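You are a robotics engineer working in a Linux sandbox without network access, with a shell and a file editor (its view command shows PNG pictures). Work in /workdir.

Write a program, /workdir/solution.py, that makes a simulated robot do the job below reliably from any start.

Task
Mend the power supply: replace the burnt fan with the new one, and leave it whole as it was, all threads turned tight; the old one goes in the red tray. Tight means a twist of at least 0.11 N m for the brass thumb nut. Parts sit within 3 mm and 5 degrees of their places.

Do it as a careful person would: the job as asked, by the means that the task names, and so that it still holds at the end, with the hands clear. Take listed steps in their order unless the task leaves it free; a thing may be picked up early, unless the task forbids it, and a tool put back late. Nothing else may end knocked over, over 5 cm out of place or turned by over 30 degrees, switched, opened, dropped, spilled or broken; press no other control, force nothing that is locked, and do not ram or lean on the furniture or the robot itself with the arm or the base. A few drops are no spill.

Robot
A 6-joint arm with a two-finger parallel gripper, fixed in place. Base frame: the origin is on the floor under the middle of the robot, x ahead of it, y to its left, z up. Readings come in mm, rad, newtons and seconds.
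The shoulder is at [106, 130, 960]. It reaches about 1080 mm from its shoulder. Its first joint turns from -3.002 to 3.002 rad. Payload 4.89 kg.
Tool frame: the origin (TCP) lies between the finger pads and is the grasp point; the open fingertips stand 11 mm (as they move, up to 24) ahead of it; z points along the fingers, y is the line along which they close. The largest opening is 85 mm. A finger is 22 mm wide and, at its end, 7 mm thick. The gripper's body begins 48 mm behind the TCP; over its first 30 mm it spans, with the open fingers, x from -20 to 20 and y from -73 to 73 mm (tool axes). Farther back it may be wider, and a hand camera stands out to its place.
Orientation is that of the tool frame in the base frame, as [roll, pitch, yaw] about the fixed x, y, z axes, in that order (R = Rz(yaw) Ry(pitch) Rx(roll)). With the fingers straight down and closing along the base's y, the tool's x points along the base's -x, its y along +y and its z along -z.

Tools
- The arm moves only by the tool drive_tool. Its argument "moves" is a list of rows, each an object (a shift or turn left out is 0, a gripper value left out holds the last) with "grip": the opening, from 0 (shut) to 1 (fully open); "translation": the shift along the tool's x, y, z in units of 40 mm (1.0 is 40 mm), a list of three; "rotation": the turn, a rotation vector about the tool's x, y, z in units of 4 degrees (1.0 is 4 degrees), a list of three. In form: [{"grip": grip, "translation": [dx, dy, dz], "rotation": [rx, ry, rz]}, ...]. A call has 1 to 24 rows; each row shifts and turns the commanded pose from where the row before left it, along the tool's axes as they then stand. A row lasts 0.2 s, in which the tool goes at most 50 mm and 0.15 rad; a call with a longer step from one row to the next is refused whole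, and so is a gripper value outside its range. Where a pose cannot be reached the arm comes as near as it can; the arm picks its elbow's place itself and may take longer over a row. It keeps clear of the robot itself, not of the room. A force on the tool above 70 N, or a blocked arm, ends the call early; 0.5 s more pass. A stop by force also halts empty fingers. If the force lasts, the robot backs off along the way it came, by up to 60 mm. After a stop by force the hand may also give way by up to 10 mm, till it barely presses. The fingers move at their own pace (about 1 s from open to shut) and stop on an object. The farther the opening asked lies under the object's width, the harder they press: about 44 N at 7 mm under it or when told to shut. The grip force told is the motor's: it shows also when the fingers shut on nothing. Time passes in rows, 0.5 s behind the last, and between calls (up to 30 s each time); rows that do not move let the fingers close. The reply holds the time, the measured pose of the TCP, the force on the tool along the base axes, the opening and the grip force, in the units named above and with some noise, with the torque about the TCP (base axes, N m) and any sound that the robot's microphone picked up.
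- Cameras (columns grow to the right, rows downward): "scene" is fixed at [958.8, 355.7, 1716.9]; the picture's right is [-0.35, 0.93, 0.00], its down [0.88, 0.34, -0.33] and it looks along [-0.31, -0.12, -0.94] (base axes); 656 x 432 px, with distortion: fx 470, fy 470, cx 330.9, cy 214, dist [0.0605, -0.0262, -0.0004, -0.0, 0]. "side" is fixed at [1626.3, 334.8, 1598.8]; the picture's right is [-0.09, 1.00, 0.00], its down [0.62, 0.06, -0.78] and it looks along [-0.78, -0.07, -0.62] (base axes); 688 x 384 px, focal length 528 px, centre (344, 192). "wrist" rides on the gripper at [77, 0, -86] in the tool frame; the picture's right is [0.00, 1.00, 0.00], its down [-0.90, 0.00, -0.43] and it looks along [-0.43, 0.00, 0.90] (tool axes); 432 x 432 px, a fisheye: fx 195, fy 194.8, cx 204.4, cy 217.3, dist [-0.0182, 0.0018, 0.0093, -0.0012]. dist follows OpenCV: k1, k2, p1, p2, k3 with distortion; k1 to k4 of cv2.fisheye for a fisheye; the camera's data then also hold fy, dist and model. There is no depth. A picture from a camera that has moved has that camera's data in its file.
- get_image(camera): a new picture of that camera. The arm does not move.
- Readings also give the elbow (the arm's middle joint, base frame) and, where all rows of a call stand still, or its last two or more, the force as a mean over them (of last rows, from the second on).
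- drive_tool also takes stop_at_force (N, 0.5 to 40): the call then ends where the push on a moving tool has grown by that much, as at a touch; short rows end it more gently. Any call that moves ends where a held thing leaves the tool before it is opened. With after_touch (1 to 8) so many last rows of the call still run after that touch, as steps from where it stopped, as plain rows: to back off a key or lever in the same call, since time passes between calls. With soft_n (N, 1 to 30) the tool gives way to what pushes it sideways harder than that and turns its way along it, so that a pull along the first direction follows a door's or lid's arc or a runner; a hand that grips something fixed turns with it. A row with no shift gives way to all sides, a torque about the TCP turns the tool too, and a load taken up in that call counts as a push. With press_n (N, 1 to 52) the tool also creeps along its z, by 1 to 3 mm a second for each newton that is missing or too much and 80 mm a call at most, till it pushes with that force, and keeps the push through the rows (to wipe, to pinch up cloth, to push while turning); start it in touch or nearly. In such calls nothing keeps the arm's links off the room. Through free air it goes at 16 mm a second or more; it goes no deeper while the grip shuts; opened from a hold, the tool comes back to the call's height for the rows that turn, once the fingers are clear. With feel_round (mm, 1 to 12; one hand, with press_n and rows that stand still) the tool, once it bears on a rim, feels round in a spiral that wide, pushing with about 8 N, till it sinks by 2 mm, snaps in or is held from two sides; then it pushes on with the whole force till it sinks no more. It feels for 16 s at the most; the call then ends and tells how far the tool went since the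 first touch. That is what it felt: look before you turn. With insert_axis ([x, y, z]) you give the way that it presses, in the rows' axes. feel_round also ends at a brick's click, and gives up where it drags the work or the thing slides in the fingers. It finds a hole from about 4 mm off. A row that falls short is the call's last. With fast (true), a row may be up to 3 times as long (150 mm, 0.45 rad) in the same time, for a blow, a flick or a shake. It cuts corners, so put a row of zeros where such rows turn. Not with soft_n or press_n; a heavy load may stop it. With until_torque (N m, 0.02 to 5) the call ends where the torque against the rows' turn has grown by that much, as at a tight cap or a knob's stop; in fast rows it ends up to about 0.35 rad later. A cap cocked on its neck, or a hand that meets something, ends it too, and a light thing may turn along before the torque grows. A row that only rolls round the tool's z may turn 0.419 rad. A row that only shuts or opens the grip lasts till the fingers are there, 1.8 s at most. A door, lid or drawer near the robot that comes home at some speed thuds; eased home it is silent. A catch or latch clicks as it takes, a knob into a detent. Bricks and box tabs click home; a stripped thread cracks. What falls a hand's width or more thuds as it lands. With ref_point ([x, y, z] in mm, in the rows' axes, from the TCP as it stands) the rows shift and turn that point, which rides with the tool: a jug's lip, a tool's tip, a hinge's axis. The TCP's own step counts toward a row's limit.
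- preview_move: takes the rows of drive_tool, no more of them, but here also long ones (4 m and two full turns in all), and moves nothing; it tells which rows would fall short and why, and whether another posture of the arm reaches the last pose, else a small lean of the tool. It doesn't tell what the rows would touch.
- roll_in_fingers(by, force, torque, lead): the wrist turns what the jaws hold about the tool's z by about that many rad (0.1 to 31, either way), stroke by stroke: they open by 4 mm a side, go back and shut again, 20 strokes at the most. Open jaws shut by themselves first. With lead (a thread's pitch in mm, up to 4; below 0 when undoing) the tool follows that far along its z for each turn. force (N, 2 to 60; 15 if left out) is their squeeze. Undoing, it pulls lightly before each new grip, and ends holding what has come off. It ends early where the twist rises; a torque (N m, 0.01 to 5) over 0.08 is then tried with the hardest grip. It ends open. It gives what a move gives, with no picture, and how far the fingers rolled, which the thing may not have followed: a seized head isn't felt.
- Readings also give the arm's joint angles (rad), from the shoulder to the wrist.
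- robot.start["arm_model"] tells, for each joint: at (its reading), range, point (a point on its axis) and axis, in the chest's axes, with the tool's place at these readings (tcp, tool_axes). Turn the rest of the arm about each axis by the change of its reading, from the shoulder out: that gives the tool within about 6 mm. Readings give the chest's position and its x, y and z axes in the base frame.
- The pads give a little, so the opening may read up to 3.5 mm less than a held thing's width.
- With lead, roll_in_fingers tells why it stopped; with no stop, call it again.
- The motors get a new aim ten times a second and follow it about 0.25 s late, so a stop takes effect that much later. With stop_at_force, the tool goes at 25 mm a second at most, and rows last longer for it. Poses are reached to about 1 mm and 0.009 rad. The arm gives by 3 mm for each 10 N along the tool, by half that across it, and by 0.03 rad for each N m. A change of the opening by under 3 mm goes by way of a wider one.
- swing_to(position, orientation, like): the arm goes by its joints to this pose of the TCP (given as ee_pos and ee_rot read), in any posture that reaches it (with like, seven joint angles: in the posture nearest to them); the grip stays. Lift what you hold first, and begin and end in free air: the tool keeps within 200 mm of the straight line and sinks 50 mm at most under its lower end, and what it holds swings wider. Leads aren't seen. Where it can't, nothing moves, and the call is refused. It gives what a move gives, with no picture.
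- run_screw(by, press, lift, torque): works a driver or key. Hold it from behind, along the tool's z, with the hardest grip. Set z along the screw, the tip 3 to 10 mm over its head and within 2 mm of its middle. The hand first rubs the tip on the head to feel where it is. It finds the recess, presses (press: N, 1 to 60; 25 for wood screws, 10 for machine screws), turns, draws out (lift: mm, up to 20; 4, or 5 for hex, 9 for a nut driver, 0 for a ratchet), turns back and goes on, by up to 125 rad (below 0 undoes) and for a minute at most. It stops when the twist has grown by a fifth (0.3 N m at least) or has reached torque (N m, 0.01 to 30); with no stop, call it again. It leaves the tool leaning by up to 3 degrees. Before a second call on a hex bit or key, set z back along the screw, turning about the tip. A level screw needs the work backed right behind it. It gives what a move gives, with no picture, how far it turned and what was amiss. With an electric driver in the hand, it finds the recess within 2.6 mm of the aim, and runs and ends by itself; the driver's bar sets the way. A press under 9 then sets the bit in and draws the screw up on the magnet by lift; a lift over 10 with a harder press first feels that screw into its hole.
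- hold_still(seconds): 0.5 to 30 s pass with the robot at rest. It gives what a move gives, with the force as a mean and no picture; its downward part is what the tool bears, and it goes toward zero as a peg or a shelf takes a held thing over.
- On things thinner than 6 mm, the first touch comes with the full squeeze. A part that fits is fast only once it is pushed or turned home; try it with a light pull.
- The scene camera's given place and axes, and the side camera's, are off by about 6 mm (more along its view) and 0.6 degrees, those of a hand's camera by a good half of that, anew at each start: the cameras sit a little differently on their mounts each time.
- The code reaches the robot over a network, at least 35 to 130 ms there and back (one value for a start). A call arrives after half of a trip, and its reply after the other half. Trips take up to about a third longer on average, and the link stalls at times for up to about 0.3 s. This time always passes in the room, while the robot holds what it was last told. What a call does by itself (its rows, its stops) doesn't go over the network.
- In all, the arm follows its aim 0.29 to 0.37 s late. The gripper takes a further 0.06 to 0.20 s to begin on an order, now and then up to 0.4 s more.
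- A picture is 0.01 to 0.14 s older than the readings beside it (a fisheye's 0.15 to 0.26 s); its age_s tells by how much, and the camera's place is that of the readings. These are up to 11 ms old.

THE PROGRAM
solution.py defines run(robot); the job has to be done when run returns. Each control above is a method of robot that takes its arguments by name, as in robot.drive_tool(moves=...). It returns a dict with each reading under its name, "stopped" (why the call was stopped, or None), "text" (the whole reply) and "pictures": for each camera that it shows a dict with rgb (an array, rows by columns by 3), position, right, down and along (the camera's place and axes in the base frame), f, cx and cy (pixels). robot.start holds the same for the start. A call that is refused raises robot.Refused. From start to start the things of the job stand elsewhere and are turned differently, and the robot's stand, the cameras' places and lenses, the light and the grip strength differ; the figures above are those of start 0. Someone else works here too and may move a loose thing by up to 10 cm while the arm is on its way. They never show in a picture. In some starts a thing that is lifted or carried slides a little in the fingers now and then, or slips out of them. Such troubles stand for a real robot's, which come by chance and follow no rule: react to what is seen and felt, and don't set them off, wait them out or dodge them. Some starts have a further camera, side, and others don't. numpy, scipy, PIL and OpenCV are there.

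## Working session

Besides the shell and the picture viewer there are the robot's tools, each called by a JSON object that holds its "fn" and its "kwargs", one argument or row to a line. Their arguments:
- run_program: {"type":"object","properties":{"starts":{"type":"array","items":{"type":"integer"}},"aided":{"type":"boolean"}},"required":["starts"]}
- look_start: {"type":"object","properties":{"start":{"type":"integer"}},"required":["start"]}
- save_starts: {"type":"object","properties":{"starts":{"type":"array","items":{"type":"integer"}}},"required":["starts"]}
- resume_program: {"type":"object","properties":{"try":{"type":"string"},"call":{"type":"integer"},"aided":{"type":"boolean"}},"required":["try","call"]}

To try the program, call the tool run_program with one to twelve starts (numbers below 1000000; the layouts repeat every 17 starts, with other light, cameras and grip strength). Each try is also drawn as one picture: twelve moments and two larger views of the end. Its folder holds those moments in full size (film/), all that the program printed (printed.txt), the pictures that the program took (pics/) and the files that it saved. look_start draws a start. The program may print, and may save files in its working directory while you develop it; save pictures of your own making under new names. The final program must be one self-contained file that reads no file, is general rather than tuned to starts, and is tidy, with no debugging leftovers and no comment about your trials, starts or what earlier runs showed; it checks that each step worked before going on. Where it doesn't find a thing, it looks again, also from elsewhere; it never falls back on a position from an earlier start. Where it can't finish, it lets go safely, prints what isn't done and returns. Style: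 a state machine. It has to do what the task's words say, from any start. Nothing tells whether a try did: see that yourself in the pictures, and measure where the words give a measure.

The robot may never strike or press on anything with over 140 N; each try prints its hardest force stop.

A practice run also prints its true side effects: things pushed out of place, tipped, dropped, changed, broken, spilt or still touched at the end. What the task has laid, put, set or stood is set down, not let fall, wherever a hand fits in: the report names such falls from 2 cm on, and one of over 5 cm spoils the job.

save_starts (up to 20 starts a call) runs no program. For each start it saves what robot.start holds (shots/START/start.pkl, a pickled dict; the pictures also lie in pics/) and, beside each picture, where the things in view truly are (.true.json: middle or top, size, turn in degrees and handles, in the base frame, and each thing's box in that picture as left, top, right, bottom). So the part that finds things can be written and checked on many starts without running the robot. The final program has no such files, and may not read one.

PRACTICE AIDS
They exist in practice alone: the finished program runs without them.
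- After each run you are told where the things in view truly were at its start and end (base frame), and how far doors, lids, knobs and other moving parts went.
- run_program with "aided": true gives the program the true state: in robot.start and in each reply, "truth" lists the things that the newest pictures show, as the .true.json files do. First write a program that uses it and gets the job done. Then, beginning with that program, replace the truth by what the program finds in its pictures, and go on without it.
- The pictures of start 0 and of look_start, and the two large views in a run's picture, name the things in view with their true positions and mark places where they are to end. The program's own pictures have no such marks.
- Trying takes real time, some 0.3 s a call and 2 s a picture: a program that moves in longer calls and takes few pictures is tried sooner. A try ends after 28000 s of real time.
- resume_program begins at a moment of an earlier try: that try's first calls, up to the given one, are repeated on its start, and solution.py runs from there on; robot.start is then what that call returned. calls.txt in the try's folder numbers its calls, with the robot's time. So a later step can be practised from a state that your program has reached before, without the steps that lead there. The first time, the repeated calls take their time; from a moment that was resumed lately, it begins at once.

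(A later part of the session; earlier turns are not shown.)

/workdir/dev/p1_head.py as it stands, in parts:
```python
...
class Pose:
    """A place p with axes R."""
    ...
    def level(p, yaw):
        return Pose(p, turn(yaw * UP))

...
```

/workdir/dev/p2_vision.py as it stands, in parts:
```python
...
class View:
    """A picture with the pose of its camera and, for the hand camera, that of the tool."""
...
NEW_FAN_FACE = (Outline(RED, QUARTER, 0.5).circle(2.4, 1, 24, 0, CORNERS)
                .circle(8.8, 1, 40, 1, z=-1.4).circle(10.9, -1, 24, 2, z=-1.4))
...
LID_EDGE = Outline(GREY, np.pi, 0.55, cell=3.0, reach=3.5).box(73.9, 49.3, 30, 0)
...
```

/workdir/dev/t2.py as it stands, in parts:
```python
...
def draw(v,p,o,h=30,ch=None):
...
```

{"fn": "run_program", "kwargs": {
  "starts": [0],
  "aided": true
}}

```text
start 0: the program ran to its end; ended at 1582 s after 769 calls; force stops 0; side effects: none; picture: runs/012_start0/film.png
truly, at the start (base frame, mm): power supply module middle [739.0, 479.0, 791.0], turned -21.0 degrees; new fan middle [584.0, 534.0, 760.0], turned -41.0 degrees; blue fan guard middle [779.0, 464.0, 822.0], turned -21.0 degrees; brass thumb nut middle [753.0, 453.0, 832.0], turned -21.0 degrees; brass thumb nut middle [804.0, 476.0, 832.0], turned -21.0 degrees; burnt fan middle [779.0, 464.0, 808.0], turned -21.0 degrees; red tray top [881.0, 386.0, 754.0], turned -50.0 degrees
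truly, at the end (base frame, mm): power supply module middle [741.0, 477.0, 791.0], turned -23.0 degrees; new fan middle [779.0, 460.0, 808.0], turned -111.0 degrees; blue fan guard middle [779.0, 461.0, 822.0], turned -24.0 degrees; brass thumb nut middle [729.0, 457.0, 804.0], turned 156.0 degrees; brass thumb nut middle [806.0, 471.0, 832.0], turned 96.0 degrees; burnt fan middle [881.0, 385.0, 764.0], turned 41.0 degrees; red tray top [881.0, 386.0, 754.0], turned -50.0 degrees; red tray middle [881.0, 386.0, 761.0], turned -50.0 degrees; iron cord middle [892.0, 650.0, 755.0]; solder reel middle [823.0, 713.0, 761.0], turned 45.0 degrees; soldering station plug middle [1068.0, 524.0, 792.0], turned -45.0 degrees; soldering iron middle [793.0, 787.0, 789.0], turned 45.0 degrees; soldering station cord middle [1039.0, 599.0, 765.0]; iron stand middle [802.0, 795.0, 779.0], turned -45.0 degrees; brass wool tip cleaner middle [896.0, 787.0, 763.0], turned -45.0 degrees; station power switch middle [1049.0, 747.0, 809.0], turned to -12.0 degrees (shut -12.0, open 12.0)
truly, parts that move: station power switch turns from -12 (shut) to 12 (open) degrees: -12 at the start, -12 to -12 on the way, -12 at the end; temperature dial turns from -125 (shut) to 125 (open) degrees: -125 at the start, -125 to -125 on the way, -125 at the end; top grey drawer unit drawer slides from 0 (shut) to 455 (open) mm: 0 at the start, 0 to 0 on the way, 0 at the end
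PARK: the supply is not where it was seen
TIGHTEN: the outer thumb nut bore only 0.10 N m
TIGHTEN: the outer thumb nut bore only 0.12 N m
TIGHTEN: the outer thumb nut bore only 0.07 N m
TIGHTEN: the outer thumb nut bore only 0.08 N m
TIGHTEN: the outer thumb nut bore only 0.08 N m
TIGHTEN: the outer thumb nut bore only 0.08 N m
Not done: the inner thumb nut is not fitted; the outer thumb nut is not known to be tight; the inner thumb nut is not known to be tight.
```

```bash
cd /workdir; wc -l dev/p*.py; grep -E "^(STATE|SETBACK|CALIB)|^    (search|fit)" runs/012_start0/log.txt | cut -c1-170 | head -150
```

```text
   78 dev/p1_head.py
  226 dev/p2_vision.py
  174 dev/p3_arm.py
  207 dev/p4_bench.py
  157 dev/p5_hand.py
  298 dev/p6_job.py
 1140 total
STATE survey None 0.0
    search LID_EDGE 700 [(0.95, [738.0, 470.0, 798.0]), (0.62, [531.0, 824.0, 798.0]), (0.58, [609.0, 335.0, 798.0])]
    search NEW_FAN_SHAPE 700 [(0.92, [578.0, 526.0, 770.0]), (0.66, [808.0, 696.0, 770.0]), (0.55, [722.0, 506.0, 770.0])]
    search TRAY_RIM 700 [(0.91, [873.0, 380.0, 772.0]), (0.37, [759.0, 461.0, 772.0]), (0.3, [1005.0, -265.0, 772.0])]
    search LID_EDGE 170 [(0.91, [744.0, 476.0, 798.0]), (0.57, [627.0, 332.0, 798.0]), (0.49, [570.0, 422.0, 798.0])]
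    search LID_EDGE 32 [(0.9, [744.0, 476.0, 798.0])]
    fit LID_EDGE [0, 1, 2, 5] [743.99 475.91 795.98] 159.4 tilt 0.0 share 0.7 tool [  0.5    0.75 151.12]
    search GUARD_FACE 8 [(0.19, [707.0, 487.0, 824.0])]
    search GUARD_FACE 8 [(0.69, [777.0, 466.0, 824.0])]
STATE calibrate None 11.8
    search GUARD_FACE 14 [(0.66, [777.0, 463.0, 824.0])]
    fit GUARD_FACE [0, 1, 2, 5] [777.06 463.33 823.38] -20.8 tilt 0.0 share 0.64 tool [-0.01 -1.56 61.92]
    search GUARD_FACE 14 [(0.67, [776.0, 464.0, 824.0])]
    fit GUARD_FACE [0, 1, 2, 5] [776.5  464.78 822.65] -20.8 tilt 0.0 share 0.64 tool [  0.56 -24.59  60.59]
    search GUARD_FACE 14 [(0.76, [777.0, 465.0, 824.0])]
    fit GUARD_FACE [0, 1, 2, 5] [777.91 465.92 821.96] -20.7 tilt 0.0 share 0.69 tool [ 2.73 27.67 61.18]
    search GUARD_FACE 14 [(0.63, [778.0, 466.0, 824.0])]
    fit GUARD_FACE [0, 1, 2, 5] [778.7  466.33 823.3 ] -20.7 tilt 0.0 share 0.6 tool [-3.29  1.23 62.23]
    search GUARD_FACE 14 [(0.65, [780.0, 466.0, 824.0])]
    fit GUARD_FACE [0, 1, 2, 5] [780.63 464.8  823.22] -20.8 tilt 0.0 share 0.61 tool [ -3.24 -20.74  59.92]
    search GUARD_FACE 14 [(0.73, [779.0, 466.0, 824.0])]
    fit GUARD_FACE [0, 1, 2, 5] [779.86 465.45 823.35] -20.4 tilt 0.0 share 0.71 tool [-1.64 24.41 61.44]
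CALIB 6 [-1.81  1.81 -3.44] [ 0.14 -0.   -0.08] [778.73 464.16 826.46] 0.268
    search LID_EDGE 15 [(0.73, [752.0, 473.0, 798.0])]
    fit LID_EDGE [0, 1, 5] [753.24 473.64 798.46] -20.5 tilt 0.0 share 0.74 tool [26.82 -0.8  71.89]
    search GUARD_FACE 3 [(0.17, [786.0, 461.0, 826.0])]
    fit GUARD_FACE [0, 1] [784.7  462.   826.46] -20.5 tilt 0.0 share 0.24 tool [-6.78 -0.8  43.96]
    search LID_EDGE 15 [(0.78, [747.0, 477.0, 798.0])]
    fit LID_EDGE [0, 1, 5] [746.49 476.04 798.46] -20.4 tilt 0.0 share 0.72 tool [-15.47  40.04  72.24]
    search GUARD_FACE 3 [(0.65, [779.0, 464.0, 826.0])]
    fit GUARD_FACE [0, 1] [778.84 464.56 826.46] -20.4 tilt 0.0 share 0.67 tool [-4.33  7.57 44.25]
STATE choose None 43.0
STATE unscrew inner thumb nut 43.0
    search LID_EDGE 15 [(0.73, [752.0, 474.0, 798.0])]
    fit LID_EDGE [0, 1, 5] [752.88 473.55 798.46] -20.4 tilt 0.0 share 0.67 tool [27.17  0.29 71.39]
    search GUARD_FACE 3 [(0.14, [785.0, 462.0, 826.0])]
    fit GUARD_FACE [0, 1] [784.5  461.93 826.46] -20.4 tilt 0.0 share 0.22 tool [-6.58  0.32 43.45]
    search LID_EDGE 15 [(0.86, [747.0, 477.0, 798.0])]
    fit LID_EDGE [0, 1, 5] [746.3  475.84 798.46] -20.4 tilt 0.0 share 0.69 tool [-12.66  39.17  71.22]
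    search GUARD_FACE 3 [(0.57, [779.0, 464.0, 826.0])]
    fit GUARD_FACE [0, 1] [778.64 464.31 826.46] -20.4 tilt 0.0 share 0.62 tool [-1.36  6.73 43.24]
    fit NUT_FACE [2] [804.36 476.08 838.44] -20.4 tilt 0.0 share 0.31 tool [-13.27 -18.95  31.33]
    fit NUT_FACE [2] [752.92 452.54 838.04] -20.4 tilt 0.0 share 0.66 tool [10.49 32.39 31.58]
    fit NUT_FACE [2] [752.66 451.84 856.56] -8.7 tilt 0.9 share 0.83 tool [-0.36  0.   14.24]
STATE park inner thumb nut 255.7
    fit NUT_FACE [2] [730.29 459.44 856.51] 159.9 tilt 0.3 share 0.53 tool [-0.35 -0.   14.29]
    search LID_EDGE 15 [(0.74, [743.0, 479.0, 798.0])]
    fit LID_EDGE [0, 1, 5] [743.76 476.88 798.46] -20.9 tilt 0.0 share 0.65 tool [-6.91 20.68 72.47]
    search NUT_FACE 32 [(0.8, [727.0, 459.0, 810.0])]
    fit NUT_FACE [0, 1, 5] [727.41 458.51 810.46] -40.7 tilt 0.0 share 0.56 tool [-1.02 -0.47 60.44]
STATE choose inner thumb nut 275.1
STATE unscrew outer thumb nut 275.1
    search LID_EDGE 15 [(0.74, [753.0, 474.0, 798.0])]
    fit LID_EDGE [0, 1, 5] [752.52 473.31 798.46] -21.0 tilt 0.0 share 0.73 tool [25.09 -0.44 71.92]
    search GUARD_FACE 3 [(0.11, [785.0, 460.0, 826.0])]
    fit GUARD_FACE [0, 1] [784.26 461.12 826.46] -21.0 tilt 0.0 share 0.23 tool [-8.71 -0.42 43.68]
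    search LID_EDGE 15 [(0.87, [747.0, 476.0, 798.0])]
    fit LID_EDGE [0, 1, 5] [746.12 475.53 798.46] -20.9 tilt 0.0 share 0.72 tool [-13.69  38.26  71.58]
    search GUARD_FACE 3 [(0.65, [778.0, 464.0, 826.0])]
    fit GUARD_FACE [0, 1] [778.33 463.65 826.46] -20.9 tilt 0.0 share 0.6 tool [-1.82  5.93 43.72]
    fit NUT_FACE [2] [804.15 475.19 838.44] -20.9 tilt 0.0 share 0.2 tool [-13.39 -19.91  31.81]
    fit NUT_FACE [2] [805.33 473.69 856.85] -9.2 tilt 0.7 share 0.92 tool [ 0.43  0.01 13.45]
STATE park outer thumb nut 489.7
    fit NUT_FACE [2] [745.03 500.77 856.84] 159.1 tilt 0.3 share 0.62 tool [ 0.44 -0.   13.47]
    search LID_EDGE 15 [(0.75, [746.0, 476.0, 798.0])]
    fit LID_EDGE [0, 1, 5] [747.36 475.59 798.46] -21.2 tilt 0.0 share 0.6 tool [-11.02 -22.68  71.8 ]
    search NUT_FACE 32 [(0.8, [746.0, 500.0, 810.0])]
    fit NUT_FACE [0, 1, 5] [745.65 499.56 810.46] -42.0 tilt 0.0 share 0.59 tool [-0.46 -0.59 60.14]
STATE choose outer thumb nut 509.2
STATE park fan guard 509.2
    search LID_EDGE 15 [(0.78, [752.0, 473.0, 798.0])]
    fit LID_EDGE [0, 1, 5] [752.87 472.86 798.46] -21.0 tilt 0.0 share 0.73 tool [26.47 -1.18 72.68]
    search GUARD_FACE 3 [(0.16, [785.0, 459.0, 826.0])]
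    fit GUARD_FACE [0, 1] [784.55 460.48 826.46] -21.0 tilt 0.0 share 0.27 tool [-7.41 -1.49 44.51]
    search LID_EDGE 15 [(0.85, [747.0, 476.0, 798.0])]
    fit LID_EDGE [0, 1, 5] [746.55 475.18 798.46] -21.2 tilt 0.0 share 0.77 tool [-15.76  40.04  72.53]
    search GUARD_FACE 3 [(0.8, [779.0, 464.0, 826.0])]
    fit GUARD_FACE [0, 1] [778.78 463.26 826.46] -21.2 tilt 0.0 share 0.74 tool [-4.11  7.64 44.62]
    fit GUARD_FACE [0, 1, 2, 4, 5] [778.49 463.31 854.71] 158.5 tilt 1.0 share 0.82 tool [ 0.65  0.07 14.99]
    fit GUARD_FACE [0, 1, 2, 4, 5] [701.56 490.7  855.85] 158.6 tilt 0.9 share 0.65 tool [ 0.51  0.05 14.94]
    search LID_EDGE 15 [(0.54, [744.0, 476.0, 798.0])]
    fit LID_EDGE [0, 1, 5] [745.3  475.6  798.46] -21.3 tilt 0.0 share 0.57 tool [-45.6    2.04  72.43]
    search LID_EDGE 32 [(0.88, [747.0, 473.0, 798.0])]
    fit LID_EDGE [0, 1, 5] [745.57 475.25 798.46] -21.5 tilt 0.0 share 0.66 tool [ -0.47  -1.87 151.05]
    fit GUARD_FACE [0, 1, 2, 4, 5] [701.6  494.96 856.41] 158.6 tilt 0.8 share 0.66 tool [ 0.5   0.04 14.89]
    search LID_EDGE 15 [(0.54, [743.0, 478.0, 798.0])]
    fit LID_EDGE [0, 1, 5] [745.05 475.84 798.46] -21.3 tilt 0.0 share 0.59 tool [-46.92  -2.53  72.82]
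SETBACK park fan guard 546.6 Setback('the supply is not where it was seen') ['park', 'put_aside', 'carry_over_supply']
STATE recover fan guard 546.6
    fit GUARD_FACE [0, 1, 2, 4, 5] [701.64 494.92 856.29] 158.6 tilt 0.9 share 0.67 tool [ 0.45  0.01 15.01]
    fit GUARD_FACE [0, 1, 2, 4, 5] [701.23 492.88 856.45] 158.1 tilt 0.7 share 0.62 tool [ 0.63  0.07 14.75]
    search LID_EDGE 15 [(0.55, [743.0, 475.0, 798.0])]
    fit LID_EDGE [0, 1, 5] [745.48 475.67 798.46] -21.5 tilt 0.0 share 0.57 tool [-46.84   0.72  72.74]
STATE park fan guard 560.5
    search GUARD_FACE 32 [(0.83, [698.0, 493.0, 806.0])]
    fit GUARD_FACE [0, 1, 5] [698.76 492.66 806.46] -21.4 tilt 0.0 share 0.74 tool [ 1.4  -0.75 64.25]
STATE choose fan guard 562.6
STATE discard burnt fan 562.6
    search TRAY_RIM 32 [(0.91, [879.0, 386.0, 772.0])]
    fit TRAY_RIM [0, 1, 5] [880.24 384.98 772.  ] 130.1 tilt 0.0 share 0.77 tool [-11.06   2.66  98.04]
    search LID_EDGE 15 [(0.71, [749.0, 475.0, 798.0])]
    fit LID_EDGE [0, 1, 5] [746.34 475.07 798.46] -21.5 tilt 0.0 share 0.77 tool [34.85 -2.25 73.37]
    search OLD_FAN_FACE 3 [(0.53, [778.0, 463.0, 818.0])]
    fit OLD_FAN_FACE [0, 1] [778.28 462.48 818.46] -21.5 tilt 0.0 share 0.54 tool [ 0.47 -2.4  53.44]
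    fit OLD_FAN_FACE [0, 1, 2, 4, 5] [778.61 462.55 863.36] 158.9 tilt 0.5 share 0.66 tool [-0.55  0.14  6.04]
    fit OLD_FAN_FACE [0, 1, 2, 4, 5] [879.89 385.78 864.81] -140.0 tilt 0.8 share 0.66 tool [-0.54  0.19  5.99]
    search TRAY_RIM 20 [(0.74, [877.0, 382.0, 772.0])]
    fit TRAY_RIM [0, 1, 5] [880.43 385.24 772.  ] 130.4 tilt 0.0 share 0.74 tool [-0.8  -0.52 98.8 ]
    search TRAY_RIM 32 [(0.92, [880.0, 385.0, 772.0])]
    fit TRAY_RIM [0, 1, 5] [880.77 385.59 772.  ] 130.4 tilt 0.0 share 0.97 tool [ 4.31 -0.78 99.11]
    search OLD_FAN_FACE 25 [(0.75, [881.0, 386.0, 774.0])]
    fit OLD_FAN_FACE [0, 1, 5] [881.04 385.65 774.  ] 40.8 tilt 0.0 share 0.57 tool [ 3.94 -0.84 97.12]
STATE choose burnt fan 601.6
STATE fit new fan 601.6
    search LID_EDGE 15 [(0.85, [743.0, 478.0, 798.0])]
    fit LID_EDGE [0, 1, 5] [746.36 475.25 798.46] -21.5 tilt 0.0 share 0.84 tool [34.48 -0.01 72.04]
    search VENT_FACE 3 [(0.88, [779.0, 462.0, 798.0])]
    fit VENT_FACE [0, 1] [779.03 462.21 798.46] -21.5 tilt 0.0 share 0.74 tool [-0.7  -0.3  72.04]
    search NEW_FAN_FACE 32 [(0.9, [584.0, 535.0, 770.0])]
    fit NEW_FAN_FACE [0, 1, 5] [584.66 534.29 770.  ] 49.4 tilt 0.0 share 0.81 tool [-11.05   1.   101.04]
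    search NEW_FAN_FACE 5 [(0.9, [585.0, 534.0, 770.0])]
    fit NEW_FAN_FACE [0, 1, 5] [584.52 534.38 770.  ] 49.1 tilt 0.0 share 0.94 tool [ 0.08  1.89 40.1 ]
    fit NEW_FAN_FACE [0, 1, 2, 4, 5] [584.64 533.85 865.05] -130.9 tilt 0.2 share 1.0 tool [0.41 0.12 5.15]
    fit NEW_FAN_FACE [0, 1, 2, 4, 5] [777.7  463.72 866.79] 158.8 tilt 0.2 share 0.99 tool [0.36 0.11 5.21]
    search LID_EDGE 15 [(0.65, [750.0, 472.0, 798.0])]
    fit LID_EDGE [0, 1, 5] [749.98 473.83 798.46] -21.7 tilt 0.0 share 0.54 tool [29.86 -0.43 73.54]
    search LID_EDGE 15 [(0.76, [750.0, 474.0, 798.0])]
    fit LID_EDGE [0, 1, 5] [749.39 473.75 798.46] -22.2 tilt 0.0 share 0.6 tool [35.07  0.03 71.74]
    search NEW_FAN_FACE 3 [(0.21, [785.0, 458.0, 818.0])]
    fit NEW_FAN_FACE [0, 1] [784.51 458.61 818.46] -21.7 tilt 0.0 share 0.23 tool [-3.16 -1.13 51.75]
    search LID_EDGE 15 [(0.78, [744.0, 474.0, 798.0])]
    fit LID_EDGE [0, 1, 5] [746.55 474.99 798.46] -22.7 tilt 0.0 share 0.67 tool [-14.92  35.51  71.26]
    search NEW_FAN_FACE 3 [(0.57, [778.0, 462.0, 818.0])]
    fit NEW_FAN_FACE [0, 1] [777.98 462.67 818.46] -22.7 tilt 0.0 share 0.44 tool [-2.81  4.01 51.25]
STATE choose new fan 660.1
STATE fit fan guard 660.1
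    search LID_EDGE 15 [(0.74, [749.0, 473.0, 798.0])]
    fit LID_EDGE [0, 1, 5] [746.45 474.88 798.46] -21.9 tilt 0.0 share 0.64 tool [32.65 -0.79 71.74]
    search NEW_FAN_FACE 3 [(0.48, [777.0, 462.0, 818.0])]
    fit NEW_FAN_FACE [0, 1] [778.03 462.06 818.46] -21.9 tilt 0.0 share 0.53 tool [-1.48 -0.41 51.85]
    search LID_EDGE 15 [(0.78, [746.0, 472.0, 798.0])]
    fit LID_EDGE [0, 1, 5] [746.51 475.1  798.46] -22.6 tilt 0.0 share 0.68 tool [-12.71  32.41  72.13]
    search NEW_FAN_FACE 3 [(0.62, [778.0, 462.0, 818.0])]
    fit NEW_FAN_FACE [0, 1] [777.76 462.45 818.46] -22.6 tilt 0.0 share 0.46 tool [ 0.05  1.25 52.05]
    search GUARD_FACE 32 [(0.84, [698.0, 493.0, 806.0])]
    fit GUARD_FACE [0, 1, 5] [698.44 492.98 806.46] -21.9 tilt 0.0 share 0.7 tool [ 0.6  -1.19 64.14]
    search GUARD_FACE 5 [(0.81, [697.0, 493.0, 806.0])]
    fit GUARD_FACE [0, 1, 5] [697.9  493.32 806.46] -21.8 tilt 0.0 share 0.68 tool [ 0.74  0.41 38.84]
    fit GUARD_FACE [0, 1, 2, 4, 5] [698.6  491.82 855.33] 158.2 tilt 0.2 share 0.57 tool [-1.08  0.11 15.17]
    fit GUARD_FACE [0, 1, 2, 4, 5] [776.93 463.24 854.04] 157.2 tilt 0.4 share 0.71 tool [-0.86  0.12 15.26]
```

```bash
cd /workdir; awk '/^STATE tighten/{n++} n>=1 && n<=2' runs/012_start0/log.txt | sed -E 's/\[-?3\.1[0-9]*, /[/; s/\(.power[^)]*\), //; s/\(.burnt[^)]*\)//; s/\(.new f[^)]*\), //; s/\(.blue [^)]*\), //' | awk '/hold_/{printf "%s ", $(NF-5); next} {print}' | cut -c1-260 | head -90
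```

```text
STATE tighten outer thumb nut 771.8
  . 835.5 roll_ 0 {'by': 31.0, 'lead': 0.7, 'torque': 0.16} [804.7, 474.0, 855.0] [-0.007, 0.843] F [-0.2, 0.1, -0.2] Tz -0.02 w 23.5 0.1 j7 2.709  fingers rolled: 17.628 | strokes: 7
  . 900.1 roll_ 0 {'by': 31.0, 'lead': 0.7, 'torque': 0.16} [803.1, 473.3, 853.7] [0.0, 0.846] F [0.7, 0.0, 0.6] Tz -0.02 w 23.5 0.1 j7 2.707  fingers rolled: 15.708 | strokes: 6
  . 936.1 roll_ 0 {'by': 31.0, 'lead': 0.7, 'torque': 0.16} [804.2, 473.6, 853.5] [-0.005, -3.012] F [-0.1, -0.6, -0.7] Tz 0.04 w 23.5 0.1 j7 0.281 the twist at the wrist rose to the torque asked for fingers rolled: 4.381 | strokes: 4
-0.02 0.01 -0.01 0.0   . 942.0 drive 1 {} [804.2, 473.6, 853.5] [-0.005, -3.011] F [0.0, 0.7, 1.3] Tz 0.05 w 15.7 43.5 j7 0.281  
  . 943.1 drive 1 {} [804.2, 473.6, 853.5] [-0.005, -3.041] F [0.2, -1.4, 0.3] Tz 0.16 w 15.7 43.9 j7 0.309  
0.11 0.08 0.04 0.02   . 948.6 drive 1 {} [804.2, 473.6, 853.5] [-0.005, -3.082] F [0.8, -0.6, 1.0] Tz 0.23 w 15.7 43.6 j7 0.353  
0.06 0.04 0.05 -0.01   . 954.1 drive 1 {} [804.2, 473.6, 853.5] [-0.004, -3.124] F [0.1, 0.5, -0.2] Tz 0.22 w 15.7 44.2 j7 0.394  
0.06 0.1 0.14 0.09   . 959.7 drive 1 {} [804.2, 473.6, 853.4] [-0.006, 3.121] F [1.1, 0.2, -0.2] Tz 0.28 w 16.1 43.8 j7 0.433  
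0.09 0.02 0.03 0.1   . 965.5 drive 1 {} [804.2, 473.6, 853.4] [-0.004, 3.082] F [0.3, -0.2, 0.3] Tz 0.3 w 16.1 43.9 j7 0.471  
0.1 0.07 0.05 0.08   . 971.0 drive 1 {} [804.1, 473.5, 853.4] [-0.007, 3.039] F [0.0, -0.7, 0.8] Tz 0.21 w 16.1 43.8 j7 0.513  
0.06 0.07 0.06 0.09   . 977.5 drive 1 {} [804.0, 473.3, 853.4] [-0.007, 2.993] F [0.4, -1.3, -2.3] Tz 0.03 w 16.1 43.9 j7 0.56  
0.1 0.09 0.03 0.09   . 983.1 drive 1 {} [804.2, 473.4, 853.4] [-0.007, 2.965] F [-1.0, -1.2, -3.2] Tz 0.18 w 16.1 44.0 j7 0.588  
0.07 0.09 0.06 0.06   . 988.6 drive 1 {} [804.5, 473.4, 853.2] [-0.012, 2.918] F [0.0, -0.7, -3.9] Tz 0.15 w 16.1 43.9 j7 0.632  
0.06 0.03 0.07 0.08   . 994.1 drive 1 {} [803.9, 473.5, 853.9] [-0.009, 2.881] F [1.3, -2.1, -2.6] Tz 0.16 w 16.1 44.2 j7 0.672  
0.02 0.03 0.05 0.08   . 1001.1 drive 1 {} [803.5, 473.4, 854.0] [-0.011, 2.878] F [0.0, -0.2, 0.0] Tz 0.0 w 26.7 0.2 j7 0.675  
  . 1002.7 drive 4 {'stop_at_force': 8.0} [804.2, 472.7, 869.4] [-0.011, 2.878] F [-0.2, -0.9, -0.2] Tz 0.0 w 26.7 0.0 j7 0.674  
  . 1003.9 drive 1 {} [777.4, 462.1, 869.9] [0.002, 2.758] F [-1.1, -0.2, -0.1] Tz -0.03 w 26.7 0.1 j7 0.798  
  . 1004.9 drive 1 {} [777.5, 462.3, 869.7] [0.002, 2.758] F [-0.4, 0.0, -0.5] Tz 0.0 w 26.7 0.0 j7 0.798  
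  # shot 55 [('brass', [728.0, 458.0, 804.0], 158.0, 0), ('brass', [805.0, 474.0, 832.0], 112.0, 0), ]
    search LID_EDGE 15 [(0.77, [751.0, 473.0, 798.0])]
    fit LID_EDGE [0, 1, 5] [752.71 472.8  798.46] -21.8 tilt 0.0 share 0.72 tool [27.06 -0.01 71.19]
    search GUARD_FACE 3 [(0.14, [785.0, 461.0, 826.0])]
    fit GUARD_FACE [0, 1] [784.48 460.6  826.46] -21.8 tilt 0.0 share 0.21 tool [-7.02  0.75 43.26]
  . 1008.9 drive 15 {} [784.5, 461.0, 871.8] [0.0, -1.579] F [0.8, 0.3, -0.2] Tz -0.01 w 26.7 0.0 j7 -1.152  
  . 1010.1 drive 1 {} [784.3, 461.2, 871.8] [0.0, -1.578] F [0.4, -0.1, 1.0] Tz -0.04 w 26.7 0.1 j7 -1.154  
  # shot 56 [('brass', [728.0, 458.0, 804.0], 158.0, 0), ('brass', [805.0, 474.0, 832.0], 112.0, 0), ]
    search LID_EDGE 15 [(0.86, [747.0, 476.0, 798.0])]
    fit LID_EDGE [0, 1, 5] [746.62 475.16 798.46] -21.6 tilt 0.0 share 0.71 tool [-13.69  37.67  73.4 ]
    search GUARD_FACE 3 [(0.62, [779.0, 463.0, 826.0])]
    fit GUARD_FACE [0, 1] [778.3  463.4  826.46] -21.6 tilt 0.0 share 0.52 tool [-2.16  5.94 45.35]
    fit NUT_FACE [2] [804.27 474.62 837.35] -21.6 tilt 0.0 share 0.16 tool [-13.56 -19.93  34.42]
SETBACK tighten outer thumb nut 1010.1 Setback('the outer thumb nut bore only 0.10 N m') ['tighten']
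STATE recover outer thumb nut 1010.1
  . 1011.4 drive 1 {} [784.3, 461.3, 871.8] [0.0, -1.578] F [0.3, -0.5, -0.3] Tz -0.02 w 26.7 0.0 j7 -1.154  
STATE tighten outer thumb nut 1011.4
  . 1012.4 drive 1 {} [784.3, 461.2, 871.8] [0.0, -1.578] F [0.1, 0.2, -1.3] Tz 0.02 w 26.7 0.0 j7 -1.154  
  . 1016.3 drive 15 {} [778.2, 463.2, 872.1] [-0.002, 2.768] F [-0.3, 0.1, -0.2] Tz -0.01 w 26.7 0.0 j7 0.789  
  . 1017.3 drive 1 {} [778.2, 463.2, 872.2] [-0.002, 2.768] F [-0.1, 0.0, 0.2] Tz 0.0 w 26.7 0.1 j7 0.787  
  # shot 57 [('brass', [728.0, 458.0, 804.0], 158.0, 0), ('brass', [805.0, 474.0, 832.0], 112.0, 0), ]
    search LID_EDGE 15 [(0.77, [752.0, 473.0, 798.0])]
    fit LID_EDGE [0, 1, 5] [752.67 472.98 798.46] -22.0 tilt 0.0 share 0.72 tool [27.19 -0.24 73.8 ]
    search GUARD_FACE 3 [(0.15, [785.0, 460.0, 826.0])]
    fit GUARD_FACE [0, 1] [784.13 460.88 826.46] -22.0 tilt 0.0 share 0.2 tool [-6.46 -0.02 45.73]
  . 1021.4 drive 15 {} [785.3, 459.3, 871.5] [-0.005, -1.582] F [0.5, 0.6, -0.2] Tz 0.02 w 26.7 0.0 j7 -1.152  
  . 1022.5 drive 1 {} [785.2, 459.4, 871.2] [-0.007, -1.581] F [0.1, -0.1, 0.2] Tz 0.02 w 26.7 0.1 j7 -1.15  
  # shot 58 [('brass', [728.0, 458.0, 804.0], 158.0, 0), ('brass', [805.0, 474.0, 832.0], 112.0, 0), ]
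    search LID_EDGE 15 [(0.85, [747.0, 476.0, 798.0])]
    fit LID_EDGE [0, 1, 5] [746.53 475.01 798.46] -21.6 tilt 0.0 share 0.69 tool [-15.72  39.23  72.42]
    search GUARD_FACE 3 [(0.61, [779.0, 463.0, 826.0])]
    fit GUARD_FACE [0, 1] [778.26 463.52 826.46] -21.6 tilt 0.0 share 0.53 tool [-4.36  7.23 44.67]
    fit NUT_FACE [2] [804.21 474.75 837.52] -21.6 tilt 0.0 share 0.19 tool [-15.78 -18.67  33.68]
  . 1026.5 drive 15 {} [804.9, 474.8, 872.8] [-0.004, 2.768] F [-0.2, 0.0, 0.7] Tz 0.0 w 26.7 0.0 j7 0.787  
  . 1028.2 drive 4 {'stop_at_force': 8.0} [803.7, 474.9, 854.7] [-0.004, 2.77] F [-0.1, 0.4, 0.3] Tz -0.01 w 26.7 0.2 j7 0.785  
  . 1029.2 drive 1 {} [805.1, 474.1, 852.4] [0.001, 2.761] F [-0.7, -0.6, 0.7] Tz 0.0 w 26.7 0.1 j7 0.796  
  . 1030.2 drive 1 {} [803.7, 474.7, 852.7] [0.001, 2.761] F [0.3, -0.8, 1.1] Tz 0.01 w 26.7 0.0 j7 0.798  
  . 1031.2 drive 1 {} [804.4, 475.4, 851.5] [0.001, 2.761] F [-0.4, 0.4, 0.5] Tz 0.0 w 26.7 0.0 j7 0.798  
  . 1032.3 drive 1 {} [804.9, 474.3, 851.8] [0.001, 2.761] F [0.1, 0.0, -0.3] Tz -0.04 w 26.7 0.0 j7 0.796  
  . 1033.3 drive 1 {} [804.4, 475.3, 852.8] [0.002, 2.77] F [0.0, -1.8, 0.2] Tz 0.04 w 26.7 0.0 j7 0.789  
  . 1034.3 drive 1 {} [803.5, 474.9, 852.9] [0.002, 2.77] F [0.0, 0.1, -0.4] Tz -0.01 w 26.7 0.0 j7 0.789  
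  . 1035.3 drive 1 {} [804.5, 475.3, 852.3] [0.002, 2.761] F [0.5, 0.3, 0.9] Tz 0.01 w 26.7 0.0 j7 0.798  
  . 1036.4 drive 1 {} [803.7, 473.8, 852.7] [0.002, 2.761] F [1.0, 0.8, -0.2] Tz -0.01 w 26.7 0.0 j7 0.796  
  . 1037.4 drive 1 {} [804.3, 475.3, 852.7] [0.002, 2.77] F [-0.4, 0.1, 0.8] Tz -0.03 w 26.7 0.1 j7 0.789  
  . 1038.4 drive 1 {} [804.3, 475.3, 852.7] [0.002, 2.761] F [0.5, 0.0, 1.1] Tz -0.05 w 26.7 0.0 j7 0.798  
  . 1040.0 drive 1 {} [804.0, 474.6, 852.7] [0.002, 2.759] F [-1.8, -3.1, 0.7] Tz -0.04 w 15.6 43.5 j7 0.799  
  . 1052.5 roll_ 0 {'by': 31.0, 'lead': 0.7, 'torque': 0.16} [804.0, 474.7, 852.6] [0.002, 2.625] F [0.3, 0.3, 1.2] Tz -0.03 w 24.4 0.0 j7 0.934 the twist at the wrist rose to the torque asked for fingers rolled: 0.0 | strokes: 2
-0.04 0.0 -0.02 -0.02   . 1058.7 drive 1 {} [804.0, 474.6, 852.7] [0.002, 2.625] F [0.6, -0.5, -0.2] Tz 0.03 w 15.3 43.7 j7 0.934  
  . 1059.7 drive 1 {} [804.0, 474.7, 852.7] [0.002, 2.592] F [0.0, -0.4, -0.6] Tz 0.18 w 15.3 43.3 j7 0.965  
0.08 0.04 0.03 0.03   . 1065.4 drive 1 {} [804.0, 474.7, 852.7] [0.002, 2.55] F [-0.3, -1.6, 0.2] Tz 0.2 w 15.3 44.0 j7 1.007  
0.1 0.09 0.07 0.09   . 1070.9 drive 1 {} [803.9, 474.6, 852.7] [0.002, 2.515] F [1.6, 0.3, 0.0] Tz 0.17 w 15.7 44.1 j7 1.044  
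0.08 0.06 0.1 0.06   . 1076.4 drive 1 {} [803.9, 474.4, 852.7] [0.002, 2.473] F [0.3, -2.7, 0.8] Tz 0.24 w 15.7 44.1 j7 1.086  
0.14 0.06 0.05 0.06   . 1081.9 drive 1 {} [803.9, 474.5, 852.7] [0.005, 2.431] F [-0.7, -1.2, 0.7] Tz 0.26 w 15.7 43.8 j7 1.126  
0.07 0.13 0.09 0.11   . 1087.6 drive 1 {} [803.9, 474.5, 852.7] [0.005, 2.395] F [-0.4, -1.3, 1.2] Tz 0.29 w 15.7 44.3 j7 1.164  
0.12 0.07 0.11 0.1   . 1093.2 drive 1 {} [803.9, 474.5, 852.7] [0.004, 2.353] F [-0.9, 0.4, -0.1] Tz 0.3 w 15.7 44.1 j7 1.206  
0.1 0.08 0.12 0.08   . 1098.8 drive 1 {} [804.1, 474.4, 852.7] [0.003, 2.311] F [-1.8, -2.5, 1.9] Tz 0.28 w 15.7 44.0 j7 1.246  
0.12 0.09 0.1 0.09   . 1104.4 drive 1 {} [804.2, 474.4, 852.7] [0.003, 2.276] F [0.6, -0.3, 0.7] Tz 0.33 w 15.7 43.9 j7 1.283  
0.15 0.06 0.08 0.08   . 1109.9 drive 1 {} [804.2, 474.4, 852.6] [0.003, 2.231] F [-0.9, 0.2, -0.6] Tz 0.3 w 15.7 44.0 j7 1.326  
0.13 0.1 0.03 0.0   . 1115.8 drive 1 {} [804.1, 474.3, 852.6] [0.003, 2.225] F [0.9, -0.7, 0.3] Tz 0.0 w 27.5 0.1 j7 1.333  
  . 1117.5 drive 4 {'stop_at_force': 8.0} [804.8, 474.5, 870.2] [0.003, 2.225] F [0.1, -1.0, -0.4] Tz 0.0 w 27.5 0.1 j7 1.333  
  . 1119.3 drive 5 {} [778.5, 463.8, 869.8] [0.0, 2.762] F [0.2, -0.4, 0.0] Tz 0.0 w 27.5 0.0 j7 0.794  
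  . 1120.3 drive 1 {} [778.4, 463.9, 869.7] [-0.002, 2.762] F [0.1, -0.6, 0.3] Tz -0.02 w 27.5 0.1 j7 0.794  
  # shot 59 [('brass', [728.0, 458.0, 804.0], 157.0, 0), ('brass', [805.0, 473.0, 832.0], 101.0, 0), ]
    search LID_EDGE 15 [(0.77, [752.0, 473.0, 798.0])]
    fit LID_EDGE [0, 1, 5] [753.03 472.82 798.46] -22.2 tilt 0.0 share 0.72 tool [26.73 -1.37 71.29]
    search GUARD_FACE 3 [(0.14, [785.0, 460.0, 826.0])]
    fit GUARD_FACE [0, 1] [784.76 460.43 826.46] -22.2 tilt 0.0 share 0.18 tool [-7.28 -1.02 43.22]
  . 1124.4 drive 15 {} [784.0, 460.1, 871.8] [0.0, -1.571] F [0.3, -0.4, 0.3] Tz 0.0 w 27.5 0.0 j7 -1.161  
  . 1125.5 drive 1 {} [784.0, 460.1, 871.9] [0.0, -1.572] F [-0.5, 0.7, 0.4] Tz -0.04 w 27.5 0.2 j7 -1.161  
  # shot 60 [('brass', [728.0, 458.0, 804.0], 157.0, 0), ('brass', [805.0, 473.0, 832.0], 101.0, 0), ]
    search LID_EDGE 15 [(0.86, [747.0, 476.0, 798.0])]
```

```bash
cd /workdir; cat >> dev/t2.py <<'E'
def shots(run):
    f=open(f'runs/{run}/shots.pkl','rb'); out=[]
    while True:
        try: t,pic,tool,mount,truth,w=pickle.load(f)
        except EOFError: return out
        v=View(pic,Pose(*tool)@Pose(*mount),Pose(*tool)); v.t,v.truth,v.w=t,truth,w; out.append(v)
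def grid(ims,cols,name='v/a.png',scale=1):
    ims=list(ims)
    while len(ims)%cols: ims.append(ims[0]*0)
    cv2.imwrite(name,cv2.resize(np.vstack([np.hstack(ims[r:r+cols]) for r in range(0,len(ims),cols)]),None,fx=scale,fy=scale,interpolation=cv2.INTER_AREA if scale<1 else cv2.INTER_CUBIC))
def raw(v,label=''):
    im=v.data['rgb'][:,:,::-1].copy(); cv2.putText(im,f'{label} t{v.t:.0f}',(4,14),0,0.5,(0,255,255),1); return im
import warnings; warnings.simplefilter('ignore')
E
cat > dev/t17.py <<'E'
exec(open('dev/t2.py').read())
S=shots('012_start0'); print([(i,round(v.t)) for i,v in enumerate(S)])
lid=Pose.level([746.4,475.3,798.4],np.radians(-21.3))
ims=[]
for i in (8,10,24,43,45,55):
    ims.append(draw(S[i],lid,LID_EDGE,h=100))
for i in (45,46):
    ims.append(draw(S[i],Pose.level([777.9,462.3,818.4],np.radians(-22)),NEW_FAN_FACE,h=35))
grid(ims,4)
E
python3 dev/t17.py
```

```text
[(0, 9), (1, 12), (2, 16), (3, 19), (4, 23), (5, 26), (6, 31), (7, 33), (8, 38), (9, 43), (10, 50), (11, 55), (12, 256), (13, 264), (14, 275), (15, 279), (16, 285), (17, 490), (18, 498), (19, 509), (20, 513), (21, 518), (22, 534), (23, 537), (24, 540), (25, 547), (26, 548), (27, 550), (28, 563), (29, 566), (30, 571), (31, 583), (32, 586), (33, 602), (34, 605), (35, 611), (36, 616), (37, 628), (38, 632), (39, 655), (40, 660), (41, 665), (42, 671), (43, 678), (44, 682), (45, 692), (46, 695), (47, 716), (48, 721), (49, 726), (50, 731), (51, 738), (52, 742), (53, 762), (54, 764), (55, 1005), (56, 1010), (57, 1017), (58, 1022), (59, 1120), (60, 1126), (61, 1133), (62, 1138), (63, 1236), (64, 1241), (65, 1248), (66, 1254), (67, 1349), (68, 1354), (69, 1362), (70, 1367), (71, 1468), (72, 1473), (73, 1481), (74, 1486), (75, 1581)]
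swell [0.47] clear [0.88]
swell [0.14] clear [0.81]
swell [-0.72] clear [0.85]
swell [0.06] clear [0.68]
swell [-0.3] clear [0.54]
swell [0.02] clear [0.8]
swell [-0.42 -0.42 -0.44] clear [0.51 0.93 0.71]
swell [-0.1   0.01 -0.19] clear [0.36 0.62 0.42]
```

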